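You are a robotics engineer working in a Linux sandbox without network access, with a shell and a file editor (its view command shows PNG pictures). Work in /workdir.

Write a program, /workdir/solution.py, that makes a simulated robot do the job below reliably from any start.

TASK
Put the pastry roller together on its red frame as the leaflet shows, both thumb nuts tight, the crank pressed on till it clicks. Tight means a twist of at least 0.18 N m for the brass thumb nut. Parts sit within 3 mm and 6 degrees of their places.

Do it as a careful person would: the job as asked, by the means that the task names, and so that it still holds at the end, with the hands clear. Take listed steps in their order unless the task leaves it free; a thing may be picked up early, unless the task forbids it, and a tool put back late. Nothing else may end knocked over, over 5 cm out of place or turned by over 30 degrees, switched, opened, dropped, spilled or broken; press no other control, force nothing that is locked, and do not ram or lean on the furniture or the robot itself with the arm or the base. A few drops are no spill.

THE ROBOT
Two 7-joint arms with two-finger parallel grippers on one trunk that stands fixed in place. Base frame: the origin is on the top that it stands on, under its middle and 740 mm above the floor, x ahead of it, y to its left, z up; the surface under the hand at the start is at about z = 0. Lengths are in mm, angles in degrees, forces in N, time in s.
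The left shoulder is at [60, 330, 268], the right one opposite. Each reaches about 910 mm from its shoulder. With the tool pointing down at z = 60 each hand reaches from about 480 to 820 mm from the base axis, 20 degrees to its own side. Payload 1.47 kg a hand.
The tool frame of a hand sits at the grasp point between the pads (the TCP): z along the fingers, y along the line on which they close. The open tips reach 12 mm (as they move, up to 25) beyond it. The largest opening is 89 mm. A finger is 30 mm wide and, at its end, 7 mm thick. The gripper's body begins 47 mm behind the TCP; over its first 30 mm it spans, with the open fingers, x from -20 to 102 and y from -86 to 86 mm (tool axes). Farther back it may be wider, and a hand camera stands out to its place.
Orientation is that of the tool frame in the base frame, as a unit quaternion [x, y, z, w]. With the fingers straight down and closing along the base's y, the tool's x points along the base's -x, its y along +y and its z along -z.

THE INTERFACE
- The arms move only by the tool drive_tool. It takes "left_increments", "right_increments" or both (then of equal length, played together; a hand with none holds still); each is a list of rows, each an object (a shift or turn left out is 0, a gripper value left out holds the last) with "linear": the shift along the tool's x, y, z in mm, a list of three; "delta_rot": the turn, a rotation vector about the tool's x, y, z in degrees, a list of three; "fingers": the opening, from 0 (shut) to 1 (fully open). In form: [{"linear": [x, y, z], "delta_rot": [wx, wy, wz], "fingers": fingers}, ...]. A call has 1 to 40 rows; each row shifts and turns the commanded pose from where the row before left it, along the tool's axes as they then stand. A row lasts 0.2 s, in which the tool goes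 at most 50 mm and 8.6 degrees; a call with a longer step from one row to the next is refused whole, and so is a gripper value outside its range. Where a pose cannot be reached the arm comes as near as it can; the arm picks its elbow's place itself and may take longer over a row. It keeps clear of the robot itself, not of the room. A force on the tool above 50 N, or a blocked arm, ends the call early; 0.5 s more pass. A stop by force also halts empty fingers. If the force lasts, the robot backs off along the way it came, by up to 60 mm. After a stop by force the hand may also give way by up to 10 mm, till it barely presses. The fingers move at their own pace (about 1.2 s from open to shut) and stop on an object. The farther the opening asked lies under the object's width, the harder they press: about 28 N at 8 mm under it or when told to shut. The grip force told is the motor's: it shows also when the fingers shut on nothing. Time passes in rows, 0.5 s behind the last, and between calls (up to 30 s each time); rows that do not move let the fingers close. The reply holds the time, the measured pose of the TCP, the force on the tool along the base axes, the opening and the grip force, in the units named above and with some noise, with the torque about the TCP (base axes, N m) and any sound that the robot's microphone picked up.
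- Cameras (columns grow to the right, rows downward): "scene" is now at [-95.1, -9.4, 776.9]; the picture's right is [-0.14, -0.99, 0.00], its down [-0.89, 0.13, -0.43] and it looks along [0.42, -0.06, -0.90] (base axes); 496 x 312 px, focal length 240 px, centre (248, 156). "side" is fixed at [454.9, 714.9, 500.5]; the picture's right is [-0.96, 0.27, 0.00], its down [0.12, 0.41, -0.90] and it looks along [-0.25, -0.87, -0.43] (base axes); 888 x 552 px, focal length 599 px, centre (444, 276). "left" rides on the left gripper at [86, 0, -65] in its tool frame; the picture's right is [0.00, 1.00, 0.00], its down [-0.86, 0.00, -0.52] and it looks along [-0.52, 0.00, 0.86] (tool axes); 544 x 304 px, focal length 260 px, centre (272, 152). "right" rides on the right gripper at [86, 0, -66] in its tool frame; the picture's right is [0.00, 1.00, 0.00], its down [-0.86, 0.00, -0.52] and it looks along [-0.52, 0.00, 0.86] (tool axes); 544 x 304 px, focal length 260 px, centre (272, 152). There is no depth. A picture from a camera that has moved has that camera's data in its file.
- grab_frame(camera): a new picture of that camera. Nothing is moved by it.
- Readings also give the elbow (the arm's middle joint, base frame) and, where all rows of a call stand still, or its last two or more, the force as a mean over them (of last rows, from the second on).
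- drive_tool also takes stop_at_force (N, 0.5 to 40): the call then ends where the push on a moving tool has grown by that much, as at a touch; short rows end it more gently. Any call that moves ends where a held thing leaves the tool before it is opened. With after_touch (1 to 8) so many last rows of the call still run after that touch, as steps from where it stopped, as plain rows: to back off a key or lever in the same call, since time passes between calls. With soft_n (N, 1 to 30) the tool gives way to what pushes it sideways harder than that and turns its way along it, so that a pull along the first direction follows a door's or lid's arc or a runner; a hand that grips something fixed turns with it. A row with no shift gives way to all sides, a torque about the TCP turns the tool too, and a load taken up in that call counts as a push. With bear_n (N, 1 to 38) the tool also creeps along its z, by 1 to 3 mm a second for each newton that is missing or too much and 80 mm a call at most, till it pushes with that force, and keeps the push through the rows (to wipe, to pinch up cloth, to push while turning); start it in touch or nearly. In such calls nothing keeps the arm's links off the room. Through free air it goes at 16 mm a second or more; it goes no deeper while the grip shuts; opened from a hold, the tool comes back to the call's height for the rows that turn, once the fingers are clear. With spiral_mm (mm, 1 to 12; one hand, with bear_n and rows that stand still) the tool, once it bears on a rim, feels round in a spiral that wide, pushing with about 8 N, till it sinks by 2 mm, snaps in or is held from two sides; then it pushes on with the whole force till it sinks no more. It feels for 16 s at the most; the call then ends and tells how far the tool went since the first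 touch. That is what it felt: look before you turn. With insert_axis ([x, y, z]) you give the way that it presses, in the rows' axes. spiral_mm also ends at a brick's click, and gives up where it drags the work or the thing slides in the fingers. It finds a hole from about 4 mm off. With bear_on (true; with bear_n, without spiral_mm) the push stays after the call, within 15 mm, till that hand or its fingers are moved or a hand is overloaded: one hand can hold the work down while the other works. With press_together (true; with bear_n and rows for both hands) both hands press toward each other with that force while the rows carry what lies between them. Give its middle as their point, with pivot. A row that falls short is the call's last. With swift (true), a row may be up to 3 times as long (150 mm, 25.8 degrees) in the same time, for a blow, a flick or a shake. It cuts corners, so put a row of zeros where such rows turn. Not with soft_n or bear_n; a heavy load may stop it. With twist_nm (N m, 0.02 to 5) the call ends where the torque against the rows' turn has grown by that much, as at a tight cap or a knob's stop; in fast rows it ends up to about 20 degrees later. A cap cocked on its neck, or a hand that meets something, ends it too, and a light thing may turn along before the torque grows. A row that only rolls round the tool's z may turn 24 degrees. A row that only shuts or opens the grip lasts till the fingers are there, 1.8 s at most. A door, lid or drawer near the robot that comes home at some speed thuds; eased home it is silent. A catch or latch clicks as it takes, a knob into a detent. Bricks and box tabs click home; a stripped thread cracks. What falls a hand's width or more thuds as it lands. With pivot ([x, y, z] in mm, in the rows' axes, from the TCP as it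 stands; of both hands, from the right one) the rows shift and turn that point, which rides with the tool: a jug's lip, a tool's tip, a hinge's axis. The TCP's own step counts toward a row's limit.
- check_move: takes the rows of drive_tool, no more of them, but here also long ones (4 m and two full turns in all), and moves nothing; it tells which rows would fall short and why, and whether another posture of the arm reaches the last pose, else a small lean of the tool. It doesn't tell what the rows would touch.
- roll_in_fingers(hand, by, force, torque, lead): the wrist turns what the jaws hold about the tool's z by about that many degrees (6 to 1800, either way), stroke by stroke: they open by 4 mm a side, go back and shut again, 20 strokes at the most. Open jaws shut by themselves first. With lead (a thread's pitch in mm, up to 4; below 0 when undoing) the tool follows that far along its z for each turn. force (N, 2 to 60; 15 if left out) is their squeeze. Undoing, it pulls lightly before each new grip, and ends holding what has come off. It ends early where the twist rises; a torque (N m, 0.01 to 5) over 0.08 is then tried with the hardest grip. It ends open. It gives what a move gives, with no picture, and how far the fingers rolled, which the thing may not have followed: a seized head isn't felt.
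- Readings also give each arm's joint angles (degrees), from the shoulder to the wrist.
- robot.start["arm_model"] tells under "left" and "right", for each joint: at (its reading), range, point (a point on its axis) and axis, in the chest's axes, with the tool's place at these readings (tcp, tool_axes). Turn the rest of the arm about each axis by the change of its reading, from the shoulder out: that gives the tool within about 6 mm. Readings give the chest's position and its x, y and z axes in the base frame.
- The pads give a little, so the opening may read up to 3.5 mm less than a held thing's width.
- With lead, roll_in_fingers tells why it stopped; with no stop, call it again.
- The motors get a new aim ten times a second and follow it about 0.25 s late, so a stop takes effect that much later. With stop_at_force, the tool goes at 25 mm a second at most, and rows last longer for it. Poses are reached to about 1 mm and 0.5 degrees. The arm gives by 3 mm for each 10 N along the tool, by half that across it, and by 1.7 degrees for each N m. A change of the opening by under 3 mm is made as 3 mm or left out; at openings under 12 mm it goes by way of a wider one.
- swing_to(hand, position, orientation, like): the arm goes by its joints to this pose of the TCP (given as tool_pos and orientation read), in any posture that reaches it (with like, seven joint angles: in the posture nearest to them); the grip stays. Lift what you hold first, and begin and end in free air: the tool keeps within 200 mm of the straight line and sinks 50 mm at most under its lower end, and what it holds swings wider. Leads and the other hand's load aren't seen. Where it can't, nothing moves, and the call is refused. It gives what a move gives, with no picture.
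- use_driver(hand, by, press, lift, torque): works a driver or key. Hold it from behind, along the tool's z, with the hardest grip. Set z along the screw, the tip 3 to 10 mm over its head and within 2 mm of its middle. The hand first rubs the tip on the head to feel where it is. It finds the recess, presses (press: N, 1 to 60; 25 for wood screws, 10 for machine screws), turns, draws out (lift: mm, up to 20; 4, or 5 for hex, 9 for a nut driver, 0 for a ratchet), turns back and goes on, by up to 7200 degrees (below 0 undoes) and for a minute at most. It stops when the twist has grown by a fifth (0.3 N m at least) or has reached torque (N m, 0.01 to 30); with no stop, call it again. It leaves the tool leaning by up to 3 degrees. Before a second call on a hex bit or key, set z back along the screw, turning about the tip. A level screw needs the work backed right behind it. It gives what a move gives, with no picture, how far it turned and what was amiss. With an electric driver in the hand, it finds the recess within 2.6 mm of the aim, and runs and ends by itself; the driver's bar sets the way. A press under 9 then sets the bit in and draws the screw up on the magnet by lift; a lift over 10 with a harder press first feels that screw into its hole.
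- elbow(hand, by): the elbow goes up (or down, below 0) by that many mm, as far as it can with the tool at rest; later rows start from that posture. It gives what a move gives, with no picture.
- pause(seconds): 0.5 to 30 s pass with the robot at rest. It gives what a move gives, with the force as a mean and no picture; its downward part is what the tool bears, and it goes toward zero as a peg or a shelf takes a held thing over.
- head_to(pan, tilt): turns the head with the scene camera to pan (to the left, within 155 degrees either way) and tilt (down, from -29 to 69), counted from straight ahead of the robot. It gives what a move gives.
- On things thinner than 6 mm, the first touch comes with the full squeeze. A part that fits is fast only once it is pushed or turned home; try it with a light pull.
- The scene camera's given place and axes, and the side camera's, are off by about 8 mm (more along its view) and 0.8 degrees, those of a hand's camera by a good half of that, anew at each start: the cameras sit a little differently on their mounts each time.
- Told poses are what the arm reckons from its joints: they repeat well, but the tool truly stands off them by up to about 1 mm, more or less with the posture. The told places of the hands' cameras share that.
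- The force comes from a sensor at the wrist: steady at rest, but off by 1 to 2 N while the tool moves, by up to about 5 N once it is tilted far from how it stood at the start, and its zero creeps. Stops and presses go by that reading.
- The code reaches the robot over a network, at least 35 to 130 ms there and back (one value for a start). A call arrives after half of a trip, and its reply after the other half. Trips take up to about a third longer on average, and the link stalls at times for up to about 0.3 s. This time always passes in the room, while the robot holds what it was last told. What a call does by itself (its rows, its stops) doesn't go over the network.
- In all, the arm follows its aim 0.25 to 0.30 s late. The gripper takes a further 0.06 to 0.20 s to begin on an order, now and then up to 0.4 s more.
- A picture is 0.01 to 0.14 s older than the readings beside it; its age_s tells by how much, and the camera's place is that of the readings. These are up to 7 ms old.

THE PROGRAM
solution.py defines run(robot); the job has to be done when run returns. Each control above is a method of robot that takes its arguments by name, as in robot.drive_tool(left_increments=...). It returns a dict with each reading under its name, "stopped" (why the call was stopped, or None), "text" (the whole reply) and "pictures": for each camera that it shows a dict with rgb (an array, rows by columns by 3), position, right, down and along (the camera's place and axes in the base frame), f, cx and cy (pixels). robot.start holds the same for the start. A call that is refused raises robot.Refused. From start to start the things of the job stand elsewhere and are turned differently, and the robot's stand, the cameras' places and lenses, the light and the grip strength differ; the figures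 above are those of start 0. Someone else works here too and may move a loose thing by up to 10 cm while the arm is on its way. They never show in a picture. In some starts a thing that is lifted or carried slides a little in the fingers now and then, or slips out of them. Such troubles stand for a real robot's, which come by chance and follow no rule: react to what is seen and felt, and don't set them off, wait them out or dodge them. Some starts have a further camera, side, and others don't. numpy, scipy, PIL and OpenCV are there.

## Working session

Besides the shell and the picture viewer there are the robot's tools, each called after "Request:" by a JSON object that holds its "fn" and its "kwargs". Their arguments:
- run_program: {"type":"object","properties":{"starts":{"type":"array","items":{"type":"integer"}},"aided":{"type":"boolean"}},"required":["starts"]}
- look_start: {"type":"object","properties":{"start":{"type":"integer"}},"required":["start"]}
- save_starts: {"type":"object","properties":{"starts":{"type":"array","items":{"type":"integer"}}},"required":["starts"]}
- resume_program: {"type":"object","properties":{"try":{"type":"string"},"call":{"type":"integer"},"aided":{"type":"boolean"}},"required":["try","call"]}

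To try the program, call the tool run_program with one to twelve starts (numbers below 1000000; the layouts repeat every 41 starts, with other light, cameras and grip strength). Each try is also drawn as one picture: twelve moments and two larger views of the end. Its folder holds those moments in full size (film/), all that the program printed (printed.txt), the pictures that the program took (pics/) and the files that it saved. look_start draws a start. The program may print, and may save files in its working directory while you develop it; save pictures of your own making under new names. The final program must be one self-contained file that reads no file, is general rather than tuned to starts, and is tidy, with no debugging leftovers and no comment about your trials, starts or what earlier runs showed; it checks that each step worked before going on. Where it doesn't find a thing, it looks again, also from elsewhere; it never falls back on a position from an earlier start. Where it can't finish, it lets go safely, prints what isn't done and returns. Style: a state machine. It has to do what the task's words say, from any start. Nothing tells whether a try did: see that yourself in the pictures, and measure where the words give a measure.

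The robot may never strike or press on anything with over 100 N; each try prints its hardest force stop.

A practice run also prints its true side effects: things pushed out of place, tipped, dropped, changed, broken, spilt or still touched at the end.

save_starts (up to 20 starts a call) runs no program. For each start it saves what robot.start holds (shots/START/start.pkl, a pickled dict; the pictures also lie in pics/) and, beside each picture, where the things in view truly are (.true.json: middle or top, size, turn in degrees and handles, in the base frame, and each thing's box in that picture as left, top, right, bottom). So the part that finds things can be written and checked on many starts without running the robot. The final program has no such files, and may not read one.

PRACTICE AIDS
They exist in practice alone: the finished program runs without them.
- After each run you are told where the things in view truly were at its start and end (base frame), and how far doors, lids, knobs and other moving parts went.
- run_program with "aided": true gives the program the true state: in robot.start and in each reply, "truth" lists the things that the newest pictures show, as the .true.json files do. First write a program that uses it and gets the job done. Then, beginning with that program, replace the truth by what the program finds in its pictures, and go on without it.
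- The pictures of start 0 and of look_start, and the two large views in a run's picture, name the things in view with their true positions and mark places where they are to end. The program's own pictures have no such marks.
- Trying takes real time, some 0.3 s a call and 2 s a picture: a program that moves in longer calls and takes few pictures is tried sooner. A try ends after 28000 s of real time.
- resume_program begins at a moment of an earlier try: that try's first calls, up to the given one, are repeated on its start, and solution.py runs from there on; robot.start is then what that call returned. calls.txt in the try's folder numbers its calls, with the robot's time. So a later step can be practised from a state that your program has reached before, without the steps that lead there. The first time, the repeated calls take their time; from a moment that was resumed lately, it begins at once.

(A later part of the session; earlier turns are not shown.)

```bash
cd /workdir; cat src/40_vision.py src/45_find.py
```

```text
# ---------------------------------------------------------------- pictures

CAMERA_IN_TOOL = pose((86.3, 0, -66), np.array([[0, 1, 0], [-0.8566, 0, -0.516], [-0.516, 0, 0.8566]]).T)
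MOUNT_SLACK = np.array([3.0, 3.0, 6.0, 0.6, 0.6, 0.6])


class Camera:
    """What is learnt about a hand camera: how it truly sits, and how the wooden top looks in it."""

    def __init__(self):
        self.error = np.zeros(6)
        self.calibrated = False
        self.wood = None


def grown(mask, pixels):
    size = 2 * abs(pixels) + 1
    change = cv2.dilate if pixels > 0 else cv2.erode
    return change(mask.astype(np.uint8), cv2.getStructuringElement(cv2.MORPH_ELLIPSE, (size, size))) > 0


def sample(image, pixels):
    pixels = pixels.astype(np.float32)
    return cv2.remap(image, pixels[..., 0], pixels[..., 1], cv2.INTER_LINEAR, borderMode=cv2.BORDER_REPLICATE)


class View:
    """One picture of a hand camera."""

    def __init__(self, picture, camera, tool, opening):
        self.focal, self.centre = picture["f"], np.array([picture["cx"], picture["cy"]]) - 0.5
        self.rgb = np.asarray(picture["rgb"])
        self.size = self.rgb.shape[:2]
        self.camera, self.tool, self.opening = camera, tool, opening
        self.load = []

    @property
    def eye(self):
        return self.tool @ CAMERA_IN_TOOL @ nudge(self.camera.error)

    def project(self, points):
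        local = carry(inverse(self.eye), points)
        return local[..., :2] / np.maximum(local[..., 2:], 12.0) * self.focal + self.centre

    def ground(self, pixels, height):
        """Where the rays of pixels meet a level plane."""
        eye = self.eye
        rays = (np.asarray(pixels, float) - self.centre) / self.focal @ eye[:3, :2].T + eye[:3, 2]
        return eye[:3, 3] + rays * (height - eye[2, 3]) / np.minimum(rays[..., 2:], -0.05)

    def within(self, pixels, rim=2):
        return np.all((pixels >= rim) & (pixels <= np.array(self.size[::-1]) - 1 - rim), -1)

    def paint(self, shape, place):
        """The mask of the pixels that a shape covers."""
        mask = np.zeros(self.size, np.uint8)
        corners = np.round(np.clip(self.project(carry(place, shape.hull)), -9000, 9000) * 8).astype(np.int32)
        for outline in np.split(corners, shape.splits):
            cv2.fillConvexPoly(mask, cv2.convexHull(outline), 1, shift=3)
        return mask > 0

    def roots(self):
        return np.sqrt(self.rgb.astype(np.float32) + 6)

    def tones(self):
        """Lightness, warmth and greenness of every pixel, counted from those of the wood."""
        red, green, blue = np.log(cv2.GaussianBlur(self.rgb.astype(np.float32), (0, 0), 0.7) + 8).transpose(2, 0, 1)
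        tones = np.stack([(red + green) / 2, red - blue, green - (red + blue) / 2], 2)
        some = tones[::4, ::4]
        if self.camera.wood is None:
            ahead = self.ground(np.mgrid[:self.size[0]:4, :self.size[1]:4][::-1].transpose(1, 2, 0), 0)[..., 0]
            self.camera.wood = np.median(some[(ahead > 100) & (ahead < 430) & (some[..., 1] > 0.15)], 0)
        wooden = np.all(np.abs(some - self.camera.wood) < (0.8, 0.17, 0.06), 2)
        return tones - (np.median(some[wooden], 0) if wooden.mean() > 0.04 else self.camera.wood).astype(np.float32)

    def colours(self):
        """Masks of the pixels of each colour."""
        light, warm, green = self.tones.transpose(2, 0, 1)
        red, blue = (green < -0.22) & (warm > -0.25), warm < -0.92
        dark = (light < -0.3) & (warm < -0.2) & (light + 2 * warm < -1.05) & ~blue & ~red
        pale = (warm < -0.27) & (light > -0.75) & ~blue & ~red
        gold = (green > 0.11) & (warm > -0.3) | (light > 0.36) & (green > 0.0) & (warm < -0.12)
        wood = ~(red | blue | dark | pale | gold) & (warm < 0.45)
        return {"red": red, "blue": blue, "dark": dark, "pale": pale, "gold": gold, "wood": wood}

    def fingers(self, margin):
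        """The mask of the hand's own fingers, with a margin in pixels."""
        return grown(self.paint(Shape(finger_solids(self.opening)), self.tool), margin)

    def seek_edges(self, pixels, normals, reach, colour=None):
        """How far along its normal the nearest strong edge lies from each pixel, and its contrast.

        With a colour, only the borders of that colour count as edges.
        """
        image = self.roots if colour is None else np.dstack([self.colours[colour].astype(np.float32) * 2] * 3)
        steps = np.arange(-reach - 1, reach + 1.01, 0.5)
        line, aside = pixels[:, None] + steps[:, None] * normals[:, None], normals[:, None, ::-1] * (-1, 1)
        profile = sum(sample(image, line + side * aside) for side in (-1, 0, 1)) / 3
        change, steps = profile[:, 2:] - profile[:, :-2], steps[1:-1]
        grey = change.mean(2, keepdims=True)
        contrast = np.sqrt(grey[..., 0] ** 2 + 4 * np.mean((change - grey) ** 2, 2)).astype(float)
        peaks = (contrast[:, 1:-1] >= contrast[:, 2:]) & (contrast[:, 1:-1] > contrast[:, :-2])
        merit = peaks * contrast[:, 1:-1] * np.exp(-0.5 * (steps[1:-1] / (0.6 * reach)) ** 2)
        rows, best = np.arange(len(pixels)), merit.argmax(1) + 1
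        before, peak, after = (contrast[rows, best + k] for k in (-1, 0, 1))
        fine = np.clip(0.25 * (before - after) / np.minimum(before - 2 * peak + after, -1e-6), -0.5, 0.5)
        return steps[best] + fine, np.where(merit.max(1) > 0, peak, 0.0)


# ---------------------------------------------------------------- fitting shapes to pictures

class Edges:
    """The edges of a shape that show in a view, and the edges of the picture that lie next to them."""

    def __init__(self, shape, place, view, blocked, others, reach, colour):
        eye = view.eye
        distance = norm(carry(place, shape.middle) - eye[:3, 3])
        step = 2.0 ** np.clip(round(math.log2(3.0 * distance / view.focal)), 0, 2)
        points, tangents, out, shows = shape.edges(carry(inverse(place), eye[:3, 3]), step)
        points, tangents, self.outline = carry(place, points), tangents @ place[:3, :3].T, norm(out) > 0
        pixels = view.project(points)
        self.expected = np.sum(shows & self.outline)
        shows &= (self.outline | (colour is None)) & view.within(pixels, 3) & (carry(inverse(eye), points)[:, 2] > 30)
        shows[shows] = ~blocked[tuple(np.round(pixels[shows]).astype(int).T[::-1])]
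        for other, at in [*others, *view.load]:
            shows[shows] = ~other.hides(carry(inverse(at), points[shows]), carry(inverse(at), eye[:3, 3]))
        self.points, self.pixels, self.outline = points[shows], pixels[shows], self.outline[shows]
        self.normals = unit(view.project(self.points + 0.1 * tangents[shows]) - self.pixels)[:, ::-1] * (-1, 1)
        self.local = carry(inverse(eye), self.points)
        rate = view.focal / self.local[:, 2:]
        depthward = -np.sum(self.normals * self.local[:, :2], 1, keepdims=True) / self.local[:, 2:]
        self.slope = rate * np.hstack([self.normals, depthward])
        self.offsets, self.contrast = (view.seek_edges(self.pixels, self.normals, reach, colour) if shows.any()
                                       else np.zeros((2, 0)))
        self.view = view

    def by_pose(self, pivot):
        """How the edges move in the picture as the shape is nudged about a pivot."""
        slope = self.slope @ (inverse(pivot) @ self.view.eye)[:3, :3].T
        return np.hstack([slope, np.radians(np.cross(carry(inverse(pivot), self.points), slope))])

    def by_mount(self):
        return -np.hstack([self.slope, np.radians(np.cross(self.local, self.slope))])


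class Fit:
    """Moves a shape till its edges lie on those of the pictures.

    The slack tells how far it may be shifted along and turned about the pivot's axes.  The
    others are shapes that may hide it.  The given cameras' mounts are fitted too.
    """

    def __init__(self, shape, guess, views, slack, pivot=None, others=(), reaches=(4, 2.5, 1.5, 1.5), cameras=(),
                 margin=2, colour=None):
        pivot = shift(*carry(guess, shape.middle)) if pivot is None else pivot
        slack = np.concatenate([np.maximum(slack, 1e-4)] + [MOUNT_SLACK] * len(cameras))
        state = np.concatenate([np.zeros(6)] + [camera.error for camera in cameras])
        masks = [view.fingers(margin if view.camera.calibrated else 14) for view in views]
        self.place = guess
        for reach in reaches:
            self.edges = [Edges(shape, self.place, view, mask, others, reach, colour)
                          for view, mask in zip(views, masks)]
            slopes = np.vstack([np.hstack([edges.by_pose(pivot @ shift(*state[:3]))]
                                          + [edges.by_mount() * (edges.view.camera is camera) for camera in cameras])
                                for edges in self.edges])
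            offsets, contrast, outline = (np.concatenate([getattr(edges, name) for edges in self.edges])
                                          for name in ("offsets", "contrast", "outline"))
            trust = np.clip((contrast - 0.15) / 0.6, 0, 1) * np.where(outline, 1.0, 0.5) / 0.8 ** 2
            change = np.zeros(len(state))
            for _ in range(8):
                weighted = slopes.T * (trust / (1 + ((offsets - slopes @ change) / (0.3 * reach)) ** 2))
                change = np.linalg.solve(weighted @ slopes + np.diag(slack ** -2.0),
                                         weighted @ offsets - state / slack ** 2)
            state += change
            self.place = pivot @ nudge(state[:6]) @ inverse(pivot) @ guess
            for k, camera in enumerate(cameras):
                camera.error = state[6 * k + 6:6 * k + 12].copy()
        met = np.clip((contrast - 0.15) / 0.3, 0, 1) * np.exp(-((offsets - slopes @ change) / 0.9) ** 4)
        self.moved = state[:6]
        self.seen = outline.sum() / max(sum(edges.expected for edges in self.edges), 1)
        self.support = met[outline].sum() / (outline.sum() + 2)
        self.detail = met[~outline].sum() / ((~outline).sum() + 2)


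# ---------------------------------------------------------------- finding things

ON_TOP = np.array([8.0, 8.0, 0.3, 0.0, 0.0, 12.0])


class Blob:
    """Pixels of one colour that hang together."""

    def __init__(self, view, pixels, height):
        self.view, self.pixels = view, pixels
        points = view.ground(pixels, height)
        self.spot = points.mean(0)
        spread, axes = np.linalg.eigh(np.cov(points[:, :2].T))
        self.length, self.yaw = math.sqrt(12 * spread[1]), math.degrees(math.atan2(axes[1, 1], axes[0, 1]))

    def overlap(self, mark, place, clear):
        """Slides a mark over the blob; gives how alike they are and the mark's new place."""
        view, height = self.view, carry(place, mark.middle)[2]
        for again in (True, False):
            painted = view.paint(mark, place)
            showing = painted & clear
            moments = cv2.moments(showing.view(np.uint8))
            if moments["m00"] < 0.55 * np.count_nonzero(painted) + 1:
                return 0.0, place
            if again:
                centres = [self.pixels.mean(0), np.array([moments["m10"], moments["m01"]]) / moments["m00"]]
                place = shift(*np.subtract(*view.ground(centres, height))) @ place
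        common = np.count_nonzero(showing[self.pixels[:, 1], self.pixels[:, 0]])
        return common / (moments["m00"] + len(self.pixels) - common), place


def blobs(view, kind, clear, level):
    """The blobs of a kind's colour that are about as large as its mark."""
    mask = view.colours[kind.colour]
    mask = grown(grown(mask, 1), -1) & clear
    count, labels, stats, _ = cv2.connectedComponentsWithStats(mask.view(np.uint8))
    height, found = level + carry(kind.rests[0], kind.mark.middle)[2], []
    for k in np.flatnonzero(stats[1:, cv2.CC_STAT_AREA] >= 10) + 1:
        piece = (labels == k).view(np.uint8)
        cv2.drawContours(piece, cv2.findContours(piece, cv2.RETR_EXTERNAL, cv2.CHAIN_APPROX_SIMPLE)[0], -1, 1, -1)
        found.append(Blob(view, cv2.findNonZero(piece)[:, 0], height))
    if kind is DRIVE_ROLLER:
        ends = [blob for blob in found if blob.length < 60]
        return [Blob(view, np.vstack([one.pixels, two.pixels]), height) for one, two in itertools.combinations(ends, 2)
                if 130 < norm(one.spot - two.spot) < 172]
    size = np.ptp(kind.mark.hull, axis=0).max()
    return [blob for blob in found if 0.55 * size < blob.length < 1.6 * size]


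def guesses(view, kind, rests, level=0.0, wanted=None):
    """Places where a thing of a kind may lie, judging by the blobs of one view."""
    clear, found = ~view.fingers(3 if view.camera.calibrated else 14), []
    for blob, rest in itertools.product(blobs(view, kind, clear, level), rests):
        if wanted is not None and not wanted(blob.spot):
            continue

        def tried(yaw):
            place = flat(0, 0, level, yaw) @ rest
            place[:2, 3] += (blob.spot - carry(place, kind.mark.middle))[:2]
            return blob.overlap(kind.mark, place, clear) + (yaw,)

        extent = np.ptp(carry(rest, kind.mark.hull), axis=0)
        first = blob.yaw - 90 * (extent[1] > extent[0])
        best = max(map(tried, first + np.array([0, 25, -25, 55, -55, 90])), key=lambda trial: trial[0])
        if best[0] < 0.3:
            continue
        for step in (12, 5, 2):
            best = max([best, tried(best[2] - step), tried(best[2] + step)], key=lambda trial: trial[0])
        both_ways = not (kind.reversible and abs(rest[2, 2]) > 0.9)
        found += [trial[:2] for trial in [best] + [tried(best[2] + 180)] * both_ways if trial[0] > 0.38]
    return found


class Sighting:
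    """A thing fitted to views from a guess, and how well they bear it out."""

    def __init__(self, kind, guess, views, slack=ON_TOP, others=(), **options):
        self.kind = kind
        self.fit = Fit(kind.shape, guess, views, slack, others=others, **options)
        self.place = self.fit.place
        self.spot = carry(self.place, kind.shape.middle)
        inside, beside = np.zeros(2), np.zeros(2)
        for view in views:
            clear = ~view.fingers(3)
            for other, at in others:
                if norm(carry(at, other.middle) - view.eye[:3, 3]) < norm(self.spot - view.eye[:3, 3]):
                    clear &= ~view.paint(other, at)
            whole, colour = view.paint(kind.shape, self.place), view.colours[kind.colour]
            core, rim = grown(view.paint(kind.mark, self.place), -1), grown(whole, 5) & ~grown(whole, 2)
            inside += np.count_nonzero(core & clear & colour), np.count_nonzero(core & clear)
            beside += np.count_nonzero(rim & clear & view.colours["wood"]), np.count_nonzero(rim & clear)
        self.filled, self.apart = inside[0] / (inside[1] + 3), (beside[0] + 3) / (beside[1] + 3)
        edges, coloured = (1 - kind.inner) * self.fit.support + kind.inner * self.fit.detail, min(1.0, self.filled / 0.45)
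        self.likeness = edges * (0.7 + 0.3 * coloured)
        self.merit = edges * coloured * min(1.0, self.apart / 0.75)


def showing(views, shape, place):
    """The views that hold most of a shape."""
    return [view for view in views if view.within(view.project(carry(place, shape.corners))).mean() > 0.5]


def search(kind, views, rests, level=0.0, wanted=None, others=()):
    """Sightings of a kind of thing at different spots, the best first."""
    first = [Sighting(kind, guess, [view], others=others, reaches=(5, 3, 1.5))
             for view in views for _, guess in guesses(view, kind, rests, level, wanted)]
    kept = []
    for sighting in sorted(first, key=lambda found: -found.merit):
        if sighting.merit > 0.25 and sum(norm(sighting.spot - other.spot) < 30 for other in kept) < 3:
            kept.append(sighting)
    found = []
    for sighting in kept:
        fitting = [view for view in showing(views, kind.shape, sighting.place) if view.camera.calibrated]
        found.append(Sighting(kind, sighting.place, fitting, others=others) if fitting else sighting)
    found.sort(key=lambda sighting: -sighting.merit)
    return [one for k, one in enumerate(found) if all(norm(one.spot - two.spot) > 22 for two in found[:k])]


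def calibrate(rough, views):
    """Fits the frame and the cameras' mounts together; gives the frame's sighting."""
    cameras = [camera for camera in {view.camera for view in views} if sum(view.camera is camera for view in views) > 1]
    slack, rough = (30, 30, 0, 0, 0, 8), shift(z=-rough[2, 3]) @ rough
    body = Fit(FRAME_BODY, rough, views, slack, reaches=(24, 16, 10, 6, 4, 3), cameras=cameras, colour=FRAME.colour).place
    both_ways = [body @ shift(*FRAME_BODY.middle) @ spin(Z * yaw) @ shift(*-FRAME_BODY.middle) for yaw in (0, 180)]
    pins = [Fit(FRAME_PINS, place, views, (1, 1, 1, 0, 0, 0.3), reaches=(3, 2, 1.5)) for place in both_ways]
    place = both_ways[np.argmax([fit.support for fit in pins])]
    for camera in cameras:
        camera.calibrated = True
    return Sighting(FRAME, place, views, slack, reaches=(4, 2.5, 1.5, 1.5, 1.5), cameras=cameras, margin=4)
```

```bash
cd /workdir; cat src/50_arm.py src/60_room.py
```

```text
# ---------------------------------------------------------------- the arms

FINGERS_DOWN = spin(Y * 180)
FULL_OPENING = 88.8
UPPER_ARM, FOREARM, WRIST = np.array([[52.5, 0, 293], [-77.5, 0, 342.5], [-76, 0, 246.8]])


def turns(axis, angles):
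    """Rotation matrices about one axis, for one angle or many."""
    angles = np.radians(angles)[..., None, None]
    cross = np.cross(np.eye(3), axis)
    return np.eye(3) + np.sin(angles) * cross + (1 - np.cos(angles)) * (cross @ cross)


class Kinematics:
    """The postures of one arm, with its elbow up."""

    def __init__(self, model, chest):
        self.shoulder = np.array(model["point"][0]) + chest
        self.signs = np.where(np.arange(7) % 2, 1.0, np.sign(model["axis"][0][2]))
        self.limits = np.array(model["range"])

    def links(self, joints):
        """Where the elbow and the wrist are, and the tool's pose."""
        matrices = [turns(axis, angle) for axis, angle in zip((Z, Y, Z, Y, Z, Y, Z), joints * self.signs)]
        upper = matrices[0] @ matrices[1] @ matrices[2]
        lower = upper @ matrices[3]
        hand = lower @ matrices[4] @ matrices[5]
        elbow = self.shoulder + upper @ UPPER_ARM
        wrist = elbow + lower @ FOREARM
        return elbow, wrist, pose(wrist + hand @ WRIST, hand @ matrices[6] @ turns(Z, 180.0))

    def tool(self, joints):
        return self.links(joints)[2]

    def postures(self, tool):
        """Joint angles that reach a pose, for a fan of angles of the last joint."""
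        last = np.arange(-172.0, 173.0, 2.0)
        wrist = tool[:3, :3] @ turns(Z, -last - 180)
        reach = tool[:3, 3] - wrist @ WRIST - self.shoulder
        cosine = (norm(reach) ** 2 - UPPER_ARM @ UPPER_ARM - FOREARM @ FOREARM) / (2 * norm(UPPER_ARM) * norm(FOREARM))
        bend = np.degrees(np.arccos(np.clip(cosine, -1, 1)) + math.atan2(UPPER_ARM[0], UPPER_ARM[2])
                          - math.atan2(FOREARM[0], FOREARM[2]))
        local, reach, hinge = unit(UPPER_ARM @ turns(Y, bend) + FOREARM), unit(reach), wrist[:, :, 1]
        first = unit(reach - hinge * np.sum(reach * hinge, 1)[:, None])
        share = local[:, 2:] / np.sum(reach * first, 1)[:, None]
        valid = (np.abs(cosine) < 1) & (np.abs(share[:, 0]) < 1)
        found = []
        for side in (-1, 1):
            forward = first * share + side * np.cross(hinge, first) * np.sqrt(np.maximum(1 - share ** 2, 0))
            across = unit(reach - forward * local[:, 2:]) * np.sign(local[:, :1])
            lower = np.stack([across, np.cross(forward, across), forward], 2)
            upper, rest = lower @ turns(Y, -bend), lower.transpose(0, 2, 1) @ wrist
            lean = np.where(upper[:, 2, 0] > 0, -1.0, 1.0)
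            angles = np.degrees([np.arctan2(lean * upper[:, 1, 2], lean * upper[:, 0, 2]),
                                 lean * np.arccos(np.clip(upper[:, 2, 2], -1, 1)),
                                 np.arctan2(lean * upper[:, 2, 1], -lean * upper[:, 2, 0]), np.radians(bend),
                                 np.arctan2(-rest[:, 0, 1], rest[:, 1, 1]),
                                 np.arctan2(-rest[:, 2, 0], rest[:, 2, 2]), np.radians(last)])
            found.append((angles.T * self.signs)[valid])
        return np.concatenate(found)

    def best(self, tool):
        """The most natural posture for a pose and its strain; (None, inf) where there is none."""
        joints = self.postures(tool)
        room = np.minimum(joints - self.limits[:, 0], self.limits[:, 1] - joints)
        swivel = np.abs(joints[:, 2] * np.sin(np.radians(joints[:, 1])))
        fit = (room.min(1) > 3) & (swivel < 20) & (np.abs(joints[:, 4]) < 110) & (joints[:, 5] > 8)
        fit &= (joints[:, 3] > 36) & (np.abs(joints[:, 0]) < 160)
        if not fit.any():
            return None, math.inf
        strain = np.sum(np.maximum(1 - room / (30, 30, 30, 25, 30, 30, 50), 0) ** 2, 1) * 4
        strain += (swivel / 12) ** 2 + (joints[:, 2] / 120) ** 2 + (joints[:, 4] / 90) ** 2
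        strain += np.maximum(1 - (joints[:, 3] - 23) / 40, 0) ** 2 * 6 + np.maximum(1 - joints[:, 5] / 30, 0) ** 2 * 3
        pick = np.argmin(np.where(fit, strain, math.inf))
        return joints[pick], strain[pick]


class Trouble(Exception):
    """A step did not go as planned."""


class Arm:
    """One arm with its gripper and camera."""

    def __init__(self, robot, hand):
        self.robot, self.hand = robot, hand
        self.kinematics = Kinematics(robot.start["arm_model"][hand], np.array(robot.start["chest position"]))
        self.camera = Camera()
        self.take(robot.start)
        self.aim = self.tool

    def take(self, reply):
        """Notes the readings of a reply."""
        def reading(name):
            return np.array(reply[f"{self.hand}_{name}"], float)

        self.tool = pose(reading("tool_pos"), Rotation.from_quat(reading("orientation")).as_matrix())
        self.force, self.torque, self.joints = reading("contact_force"), reading("ft_torque"), reading("joint angles")
        self.opening, self.squeeze = float(reading("grip_width")), float(reading("grip_force"))
        self.stopped, self.text = reply["stopped"], reply["text"]
        self.short = f"{self.hand} hand out of reach" in self.text
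        self.heard_click = any("snap" in line or "click" in line for line in self.text.splitlines() if "heard" in line)

    def holds(self, width):
        return self.opening > width - min(4, width / 2)

    def call(self, control, **arguments):
        """Runs a control that decides by itself where the tool ends."""
        self.take(getattr(self.robot, control)(hand=self.hand, **arguments))
        self.aim = self.tool

    def rows(self, way, stride, swing=8.4):
        """The rows that lead from the commanded pose through the poses of a way."""
        rows, at = [], self.aim
        for goal in way:
            step, turn = goal[:3, 3] - at[:3, 3], turn_of(inverse(at) @ goal)
            count = max(1, math.ceil(norm(step) / stride), math.ceil(norm(turn) / swing))
            for k in range(count):
                axes = (at @ spin(turn * k / count))[:3, :3]
                rows.append({"linear": (step @ axes / count).tolist(), "delta_rot": (turn / count).tolist()})
            at = goal
        return rows

    def drive(self, *way, stride=45.0, opening=None, rest=0, **options):
        """Moves through the poses of a way; True if it got to the end."""
        rows = self.rows(way, stride) + [{} for _ in range(rest)]
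        if opening is not None:
            rows[0]["fingers"] = min(opening / FULL_OPENING, 1.0)
        for first in range(0, len(rows), 40):
            self.take(self.robot.drive_tool(**{f"{self.hand}_increments": rows[first:first + 40]}, **options))
            if self.stopped or self.short:
                self.aim = self.tool
                return False
        self.aim = way[-1] if way else self.aim
        return True

    def go(self, *way, **options):
        """Moves through free air."""
        if not self.drive(*way, **options):
            raise Trouble(f"the {self.hand} arm: {self.stopped or 'a pose is out of reach'}")
        if norm(self.tool[:3, 3] - self.aim[:3, 3]) > 2.5:
            self.aim = self.tool

    def reaches(self, *way):
        """Asks the robot whether it can follow a way."""
        rows = self.rows(way if len(way) < 30 else [way[0], *way[1:-4:2], *way[-4:]], 400.0, 90.0)
        return "fall short" not in self.robot.check_move(**{f"{self.hand}_increments": rows[:40]})["text"]

    def grip(self, opening):
        self.drive(opening=opening, rest=1)

    def step_to(self, goal, **options):
        """Moves to a pose nearby, allowing for a part of what the tool stands off its aim."""
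        return self.drive(shift(*0.3 * (self.aim - self.tool)[:3, 3]) @ goal, rest=2, **options)

    def arc(self, start, goal):
        """A way between two poses that turns the joints evenly; the start lies near the tool."""
        joints, _ = self.kinematics.best(goal)
        if joints is None:
            raise Trouble(f"the {self.hand} arm has no posture for a pose")
        first, last = self.kinematics.tool(self.joints), self.kinematics.tool(joints)
        count = 1 + int(max(norm(goal[:3, 3] - start[:3, 3]) / 42, norm(turn_of(inverse(first) @ goal)) / 8,
                            abs(joints[6] - self.joints[6]) / 8))
        way = []
        for share in np.arange(1, count) / count:
            between = self.kinematics.tool(self.joints + share * (joints - self.joints))
            between[:3, 3] += (1 - share) * (start - first)[:3, 3] + share * (goal - last)[:3, 3]
            between[0, 3] = min(between[0, 3], max(start[0, 3], goal[0, 3], 380))
            between[2, 3] = (1 - share) * start[2, 3] + share * goal[2, 3]
            way.append(between)
        return way + [goal]

    def raise_elbow(self):
        if abs(self.joints[2] * math.sin(math.radians(self.joints[1]))) > 14:
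            self.call("elbow", by=200)

    def look(self):
        return View(self.robot.grab_frame(camera=self.hand)["pictures"][self.hand], self.camera, self.tool, self.opening)



# ---------------------------------------------------------------- the room

CELL = 5.0
CELLS = np.stack(np.meshgrid(np.arange(-100, 760, CELL), np.arange(-950, 600, CELL), 0.0, indexing="ij"), -1)[:, :, 0]
STANDS = Shape([upright(60, y, zs, radius) for y in (-330, 330) for zs, radius in (((0, 12), 64), ((0, 330), 50))]
               + [upright(0, 0, (0, 110), 50), Rod((0, 0, 100), (-50, 0, 450), 30)])
STANDS_CLOUD = STANDS.cloud(10.0)
OVERHANGS = Shape([Box((-40, 160), (y - 100, y + 100), (30, 400)) for y in (-330, 330)])


def distances_to(mask):
    return CELL * cv2.distanceTransform((~mask).view(np.uint8), cv2.DIST_L2, 5)


def cell_of(points):
    indices = np.round((np.asarray(points)[..., :2] - CELLS[0, 0, :2]) / CELL).astype(int)
    return tuple(np.clip(indices, 0, np.array(CELLS.shape[:2]) - 1).T)


def footprint(points):
    mask = np.zeros(CELLS.shape[:2], bool)
    mask[cell_of(points)] = True
    return mask


class Room:
    """What is known of the place: the bare wood, the leaflets behind it, the frame and the parts."""

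    def __init__(self):
        self.bare = np.zeros(CELLS.shape[:2], bool)
        self.frame, self.built, self.loose = None, [], []
        self.backdrop = self.strange = np.zeros((0, 3))

    def note_wood(self, view):
        """Marks the wood that a view shows; brown drawings on a leaflet don't join the top's front."""
        _, labels = cv2.connectedComponents(grown(view.colours["wood"] & ~view.fingers(4), -1).view(np.uint8))
        pixels = view.project(CELLS)
        inside = view.within(pixels) & (carry(inverse(view.eye), CELLS)[..., 2] > 30)
        pieces = np.zeros(self.bare.shape, int)
        pieces[inside] = labels[tuple(np.round(pixels[inside]).astype(int).T[::-1])]
        self.bare |= np.isin(pieces, pieces[CELLS[..., 0] < 400]) & (pieces > 0)

    def kit_test(self):
        """A test of whether a spot is on or at the wood round the frame."""
        near = distances_to(self.bare) < 45
        return lambda spot: spot[0] > -30 and abs(spot[1] - self.frame[1, 3]) < 520 and near[cell_of(spot)]

    def outline(self):
        """Takes all that rises behind the wood for leaflets, and all else that is unknown for low things."""
        self.bare |= grown(footprint(self.cloud()), 2)
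        xs, ys, (frame_x, frame_y) = CELLS[:, 0, 0], CELLS[0, :, 1], self.frame[:2, 3]
        fronts = np.max(grown(grown(self.bare, -1), 1) * xs[:, None], 0).clip(frame_x + 125)
        wall = np.median(fronts[np.abs(ys - frame_y) < 150]) + 185
        self.backdrop = np.array([(min(front + 0.72 * z, wall), y, z)
                                  for front, y in zip(fronts[::2], ys[::2]) for z in range(0, 480, 12)])
        edges = CELLS[~grown(self.bare, 1) & grown(self.bare, 5) & (CELLS[..., 0] < fronts)]
        self.strange = np.vstack([edges + 15 * Z, edges + 35 * Z])

    def standing(self):
        """The frame and what is on it, as kinds and places."""
        return [(FRAME, self.frame)] + self.built

    def shapes(self):
        return [(kind.shape, place) for kind, place in self.standing()]

    def cloud(self, without=None):
        things = self.standing() + [(thing.kind, thing.place) for thing in self.loose if thing is not without]
        return np.vstack([carry(place, kind.cloud) for kind, place in things])

    def obstacles(self, without=None):
        return Obstacles(self.cloud(without), self.backdrop, self.strange)

    def free_spots(self, radius):
        """Spots on the wood that have so much room round them, with the room that each has."""
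        room = distances_to(~self.bare | footprint(self.cloud()))[::4, ::4]
        spots = CELLS[::4, ::4]
        offset = spots - self.frame[:3, 3]
        good = (room > radius) & (spots[..., 0] > 130) & (offset[..., 0] < 130) & (np.abs(offset[..., 1]) < 360)
        return spots[good], room[good]


class Obstacles:
    """Points on all that a hand must keep clear of."""

    def __init__(self, things, backdrop, strange):
        self.points = np.vstack([things, backdrop, STANDS_CLOUD])
        self.margins = np.repeat([0.0, 7.0, 7.0], [len(things), len(backdrop), len(STANDS_CLOUD)])
        self.tall, self.strange = np.vstack([things[things[:, 2] > 90], backdrop[::3]]), strange

    @staticmethod
    def gap(shape, place, points, margins=0.0):
        """The least distance from a shape to points, as far as 30 mm."""
        local = carry(inverse(place), points)
        near = largest(np.maximum(shape.corners[0] - local, local - shape.corners[-1])) < 37
        return np.min(shape.distance(local[near]) - np.broadcast_to(margins, len(points))[near], initial=30.0)

    def clearance(self, shape, place):
        return self.gap(shape, place, self.points, self.margins)

    def load_clearance(self, kind, place):
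        """A carried part also has to stay out of the room round the arms' stands."""
        return min(self.clearance(kind.shape, place), OVERHANGS.distance(carry(place, kind.shape.hull)).min() + 10)

    def cost(self, arm, tool, opening):
        """How awkward it is for an arm to be at a pose; infinite where it can't be."""
        joints, strain = arm.kinematics.best(tool)
        if joints is None:
            return math.inf
        hand = hand_shape(round(opening))
        elbow, wrist, _ = arm.kinematics.links(joints)
        gap = min(self.clearance(hand, tool), Rod(wrist, elbow, 70).distance(self.tall).min())
        if gap < 1.5 or carry(tool, hand.hull)[:, 2].min() < 0.5:
            return math.inf
        spots = np.array([tool[:2, 3], wrist[:2]])
        crowding = max(230 - norm(spots - arm.kinematics.shoulder[:2] * (1, -1)).min(), 0) / 6
        crowding += max(140 - norm(spots).min(), 0) / 12
        return (strain + crowding + 6 * max(1 - gap / 12, 0) ** 2
                + 3 * np.clip(1 - self.gap(hand, tool, self.strange) / 8, 0, 2))
```

```bash
cd /workdir; cat src/70_plan.py
```

```text
# ---------------------------------------------------------------- grips and steps

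DETOUR = 11.0

class Grip:
    """How a hand holds a thing: the tool's pose in the thing's axes, and the thing's width there."""

    def __init__(self, tips, width, flaw=0.0):
        self.tool, self.width, self.flaw = tips @ shift(z=-tip_reach(width)), width, flaw


def from_above(spot, yaw, width, flaw=0.0):
    return Grip(flat(*spot, yaw) @ FINGERS_DOWN, width, flaw)


def pinch(kind, tips):
    """The grip that comes of shutting the fingers at a pose, or None; its flaw tells how easily the thing swings."""
    points = carry(inverse(tips), kind.skin)
    between = points[np.all(np.abs(points + 15 * Z) < (16.5, 36, 15), 1)]
    if len(between) < 20 or abs(between[:, 1].max() + between[:, 1].min()) > 1:
        return None
    width = np.ptp(between[:, 1])
    patch = between[between[:, 1] > width / 2 - 0.5, ::2]
    lever, size = norm(points[:, ::2].mean(0) - patch.mean(0)), norm(patch - patch.mean(0)).mean() + 0.1
    grip = Grip(tips, width, ((lever + 3) / size) ** 2 / 2)
    clear = hand_shape(round(width + 8)).distance(carry(inverse(grip.tool), kind.cloud)).min() > 1
    return grip if clear and grip.flaw < 8 else None


def landings(kind, tool, width):
    """The ways to set down a thing that is held with the tool at a pose in its axes, the best first.

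    Each is its awkwardness, the number of the rest and the thing's place when it is let go.
    """
    found, hand = [], hand_shape(round(width + 8))
    for (number, rest), twin in itertools.product(enumerate(kind.rests), kind.twins):
        drop = max(1.5 - carry(rest @ twin @ tool, hand.hull)[:, 2].min(), 0)
        if (rest @ twin @ tool)[2, 2] < -0.55 and drop < 10:
            found.append((20 * number + drop / 2, number, shift(z=drop) @ rest @ twin))
    return sorted(found, key=first_of)


@functools.cache
def slanting_grips(kind, rest):
    """Grips that take a thing off the top, straight or aslant, and can set it down the right way up or nearer to it."""
    grips, place = [], kind.rests[rest]
    for (centre, axis), twin, side in itertools.product(kind.pinches, kind.twins[:6], (-1, 1)):
        closing, middle = side * (place @ twin)[:3, :3] @ axis, carry(place @ twin, centre)
        for lean in (0, 15, -15, 30, -30, 38, -38, 45, -45, 55, -55) if abs(closing[2]) < 0.1 else ():
            turn = spin(Z * math.degrees(math.atan2(-closing[0], closing[1]))) @ spin(Y * lean) @ FINGERS_DOWN
            options = []
            for aside, depth in itertools.product((0, -6, 6, -12, 12), (9, 4, -1)):
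                tips = shift(*middle) @ turn @ shift(aside, 0, depth)
                sunk = 1.5 - carry(tips, [(-15, 0, 0), (15, 0, 0)])[:, 2].min()
                grip = pinch(kind, inverse(place) @ shift(z=max(sunk, 0)) @ tips)
                for awkwardness, number, _ in landings(kind, grip.tool, grip.width)[:1] if grip else ():
                    grip.flaw += (lean / 35) ** 2 + awkwardness
                    options += [grip] * (number < max(rest, 1))
            for grip in sorted(options, key=lambda option: option.flaw)[:1]:
                grips += [grip] * all(np.abs(grip.tool - other.tool).max() > 0.1 for other in grips)
    return grips


class Step:
    """One part to put on.

    Its place is in the frame's axes, and it comes there against the direction `back`.  It first
    meets the work `entry` mm short of its place and is let go `release` mm short of it; then it
    may swing on about y.
    """

    def __init__(self, label, kind, place, grips, entry, release=0.0, back=Z, swing=0.0):
        self.label, self.kind, self.place, self.grips = label, kind, place, grips
        self.entry, self.release, self.back, self.seat = entry, release, back, place @ spin(Y * swing)

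    def short_by(self, distance):
        return shift(*self.back * distance) @ self.place


def leaflet_steps():
    block = [from_above((0, 0, 18), yaw, 14) for yaw in (0, 180)]
    spacer = [from_above((0, 0, 1.8), yaw, 14) for yaw in (0, 180)]
    roller = [from_above((0, -off * side, -9), 90 * side, 36, off / 6 - 2) for side in (-1, 1) for off in (12, 24, 36)]
    bridge = [from_above((0, 0, 12), yaw, 21.2) for yaw in (90, -90)]
    nut = [from_above((0, 0, 7), yaw, 25.6) for yaw in range(0, 360, 90)]
    chute = [from_above((0, y, 5.5), yaw, 3.5) for y in (-54.25, 54.25) for yaw in (0, 180)]
    crank = [from_above((26, -15, -8), yaw, 6) for yaw in (0, 180)]
    first, spacers, second, top = DECK_Z + np.cumsum([0, BLOCK_HEIGHT, SPACER_HEIGHT, BLOCK_HEIGHT])
    axle, sides = NOTCH_Z + SHAFT_RADIUS, (("left", SIDE_Y), ("right", -SIDE_Y))
    nuts = top + BRIDGE_HEIGHT
    return [
        *(Step(f"lower {side} block", BLOCK, shift(0, y, first), block, STUD_Z - first, 22) for side, y in sides),
        Step("wooden roller", DRIVE_ROLLER, shift(z=first + axle), roller, 26),
        *(Step(f"{side} spacer", SPACER, shift(0, y, spacers), spacer, STUD_Z - spacers, 13) for side, y in sides),
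        *(Step(f"upper {side} block", BLOCK, shift(0, y, second), block, STUD_Z - second) for side, y in sides),
        Step("white roller", TOP_ROLLER, shift(z=second + axle), roller, 26),
        Step("bridge", BRIDGE, shift(z=top), bridge, STUD_Z - top),
        *(Step(f"{side} thumb nut", NUT, shift(-POST_X * np.sign(y), y, nuts), nut, STUD_Z - nuts) for side, y in sides),
        Step("chute", CHUTE, shift(PEG_X, 0, PEG_SHOULDER_Z), chute, PEG_Z - PEG_SHOULDER_Z),
        Step("crank", CRANK, shift(0, STUB_ROOT_Y, first + axle) @ spin(Y * 50), crank, STUB_ROOT_Y - STUB_END_Y,
             back=-Y, swing=40)]


class Pick:
    """A way to take a thing: the arm, the grip and the opening with which the fingers come.

    The twin tells how the thing's axes lie in those of its sighting.  After a direct pick the
    thing can go straight to its place.
    """

    def __init__(self, arm, thing, twin, grip, opening, cost, direct=True):
        self.arm, self.thing, self.twin, self.grip, self.opening = arm, thing, twin, grip, opening
        self.direct = direct
        self.cost = cost + max(-np.sign(arm.kinematics.shoulder[1]) * thing.spot[1] - 80, 0) / 60

    @property
    def tool(self):
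        return self.thing.place @ self.twin @ self.grip.tool

    def is_like(self, other):
        apart = self.tool - other.tool
        return self.arm is other.arm and norm(apart[:3, 3]) < 30 and np.abs(apart[:3, :3]).max() < 0.2


def cheapest_opening(obstacles, arm, tool, width):
    wide = obstacles.cost(arm, tool, width + 18), width + 18
    return wide if wide[0] < 1.5 else min(wide, (obstacles.cost(arm, tool, width + 9) + 1.5, width + 9))


def direct_picks(room, arms, step, thing):
    """The picks after which a thing can go straight to its place."""
    obstacles = room.obstacles(thing)
    for arm, grip in itertools.product(arms, step.grips) if thing.place[2, 2] > 0.9 else ():
        tools = [room.frame @ step.short_by(distance) @ grip.tool for distance in (step.release, step.entry + 50)]
        placing = max(arm.kinematics.best(tool)[1] for tool in tools)
        placing += 8 * (1 - Obstacles.gap(hand_shape(round(grip.width)), tools[0], STANDS_CLOUD) / 30)
        for twin in step.kind.twins if placing < math.inf else ():
            cost, opening = cheapest_opening(obstacles, arm, thing.place @ twin @ grip.tool, grip.width)
            if cost < math.inf:
                yield Pick(arm, thing, twin, grip, opening, cost + 2 * placing + grip.flaw)


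def slanting_picks(room, arms, thing):
    """The picks that get a thing off the top, to set it down where it is handier."""
    obstacles, (rest, twin) = room.obstacles(thing), thing.kind.rest_of(thing.place)
    for arm, grip in itertools.product(arms, slanting_grips(thing.kind, rest)):
        cost, opening = cheapest_opening(obstacles, arm, thing.place @ twin @ grip.tool, grip.width)
        if cost < math.inf:
            yield Pick(arm, thing, twin, grip, opening, cost + grip.flaw + DETOUR, direct=False)


def ranked_picks(room, arms, step, things):
    """All picks, the best first."""
    picks = [pick for thing in things for pick in direct_picks(room, arms, step, thing)]
    yield from sorted((pick for pick in picks if pick.cost < DETOUR), key=lambda pick: pick.cost + (pick.arm is not arms[0]))
    picks += [pick for thing in things for pick in slanting_picks(room, arms, thing)]
    yield from sorted((pick for pick in picks if pick.cost >= DETOUR), key=lambda pick: pick.cost)


class Thing:
    """A loose part and where it lies."""

    def __init__(self, kind, place):
        self.kind = kind
        self.lies_at(place)

    @property
    def spot(self):
        return carry(self.place, self.kind.shape.middle)

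    def lies_at(self, place):
        """Takes a new place, on the table."""
        self.place = shift(z=-carry(place, self.kind.shape.hull)[:, 2].min()) @ place


def way_out(obstacles, kind, place, tool, width):
    """The level shift that takes a part on the top clear of the arms' stands, so that it can be lifted."""
    shifts = [length * spin(Z * yaw)[:3, 0] for length in range(0, 130, 10) for yaw in range(0, 360, 20)]
    hand, hull = hand_shape(round(width)), carry(shift(z=50) @ place, kind.shape.hull)
    shifts = [step for step in shifts if OVERHANGS.distance(hull + step).min() > 0 and (step @ tool[:3, 2] <= 0.3 * norm(step))]

    def badness(step):
        moves = [shift(*step * share + 7 * Z) for share in (0.5, 1)]
        gap = min(min(obstacles.clearance(kind.shape, move @ place), obstacles.clearance(hand, move @ tool)) for move in moves)
        return norm(step) - 8 * min(gap, 8)

    return min(shifts[:40], key=badness) if shifts and norm(shifts[0]) else np.zeros(3)


def stopovers(room, arms, step, hold, width):
    """Places where the first arm can set down what it holds; first those from which the step can go on."""
    kind, obstacles, arm = step.kind, room.obstacles(), arms[0]
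    spots, free = room.free_spots(norm(kind.shape.corners[0] - kind.shape.middle) * 0.7 + 15)
    reach = norm(spots[:, None, :2] - [one.kinematics.shoulder[:2] for one in arms])
    merit = np.minimum(free, 90) - 0.5 * np.maximum(260 - reach.min(1), 0) - 0.08 * norm(spots - arm.tool[:3, 3])
    chosen, unhandy = [], []
    for spot in spots[np.argsort(-merit)]:
        chosen += [spot] * (len(chosen) < 12 and all(norm(spot - other) > 50 for other in chosen))
    hanging = FINGERS_DOWN @ hold
    lowest = min(carry(hanging, kind.shape.hull)[:, 2].min(), -tip_reach(width) - 1.5)
    ways = [landing[1:] for landing in landings(kind, inverse(hold), width)[:1]] + [(1, shift(z=-lowest) @ hanging)]
    for (rest, landing), spot in itertools.product(ways, chosen):
        centred = shift(*-carry(landing, kind.shape.middle)[:2]) @ landing
        places = [flat(*spot, yaw) @ centred for yaw in range(0, 360, 30)]
        costs = [obstacles.cost(arm, place @ inverse(hold), width + 8) for place in places]
        for cost, k in sorted(zip(costs, range(12)))[:6:2]:
            if cost < 10 and obstacles.load_clearance(kind, shift(z=40) @ places[k]) > 15 < obstacles.clearance(kind.shape, places[k]):
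                later = () if rest else direct_picks(room, arms, step, Thing(kind, places[k]))
                if any(pick.cost < DETOUR - 2 for pick in later):
                    yield places[k]
                else:
                    unhandy.append(places[k])
            if rest and unhandy:
                yield unhandy.pop(0)
    yield from unhandy
```

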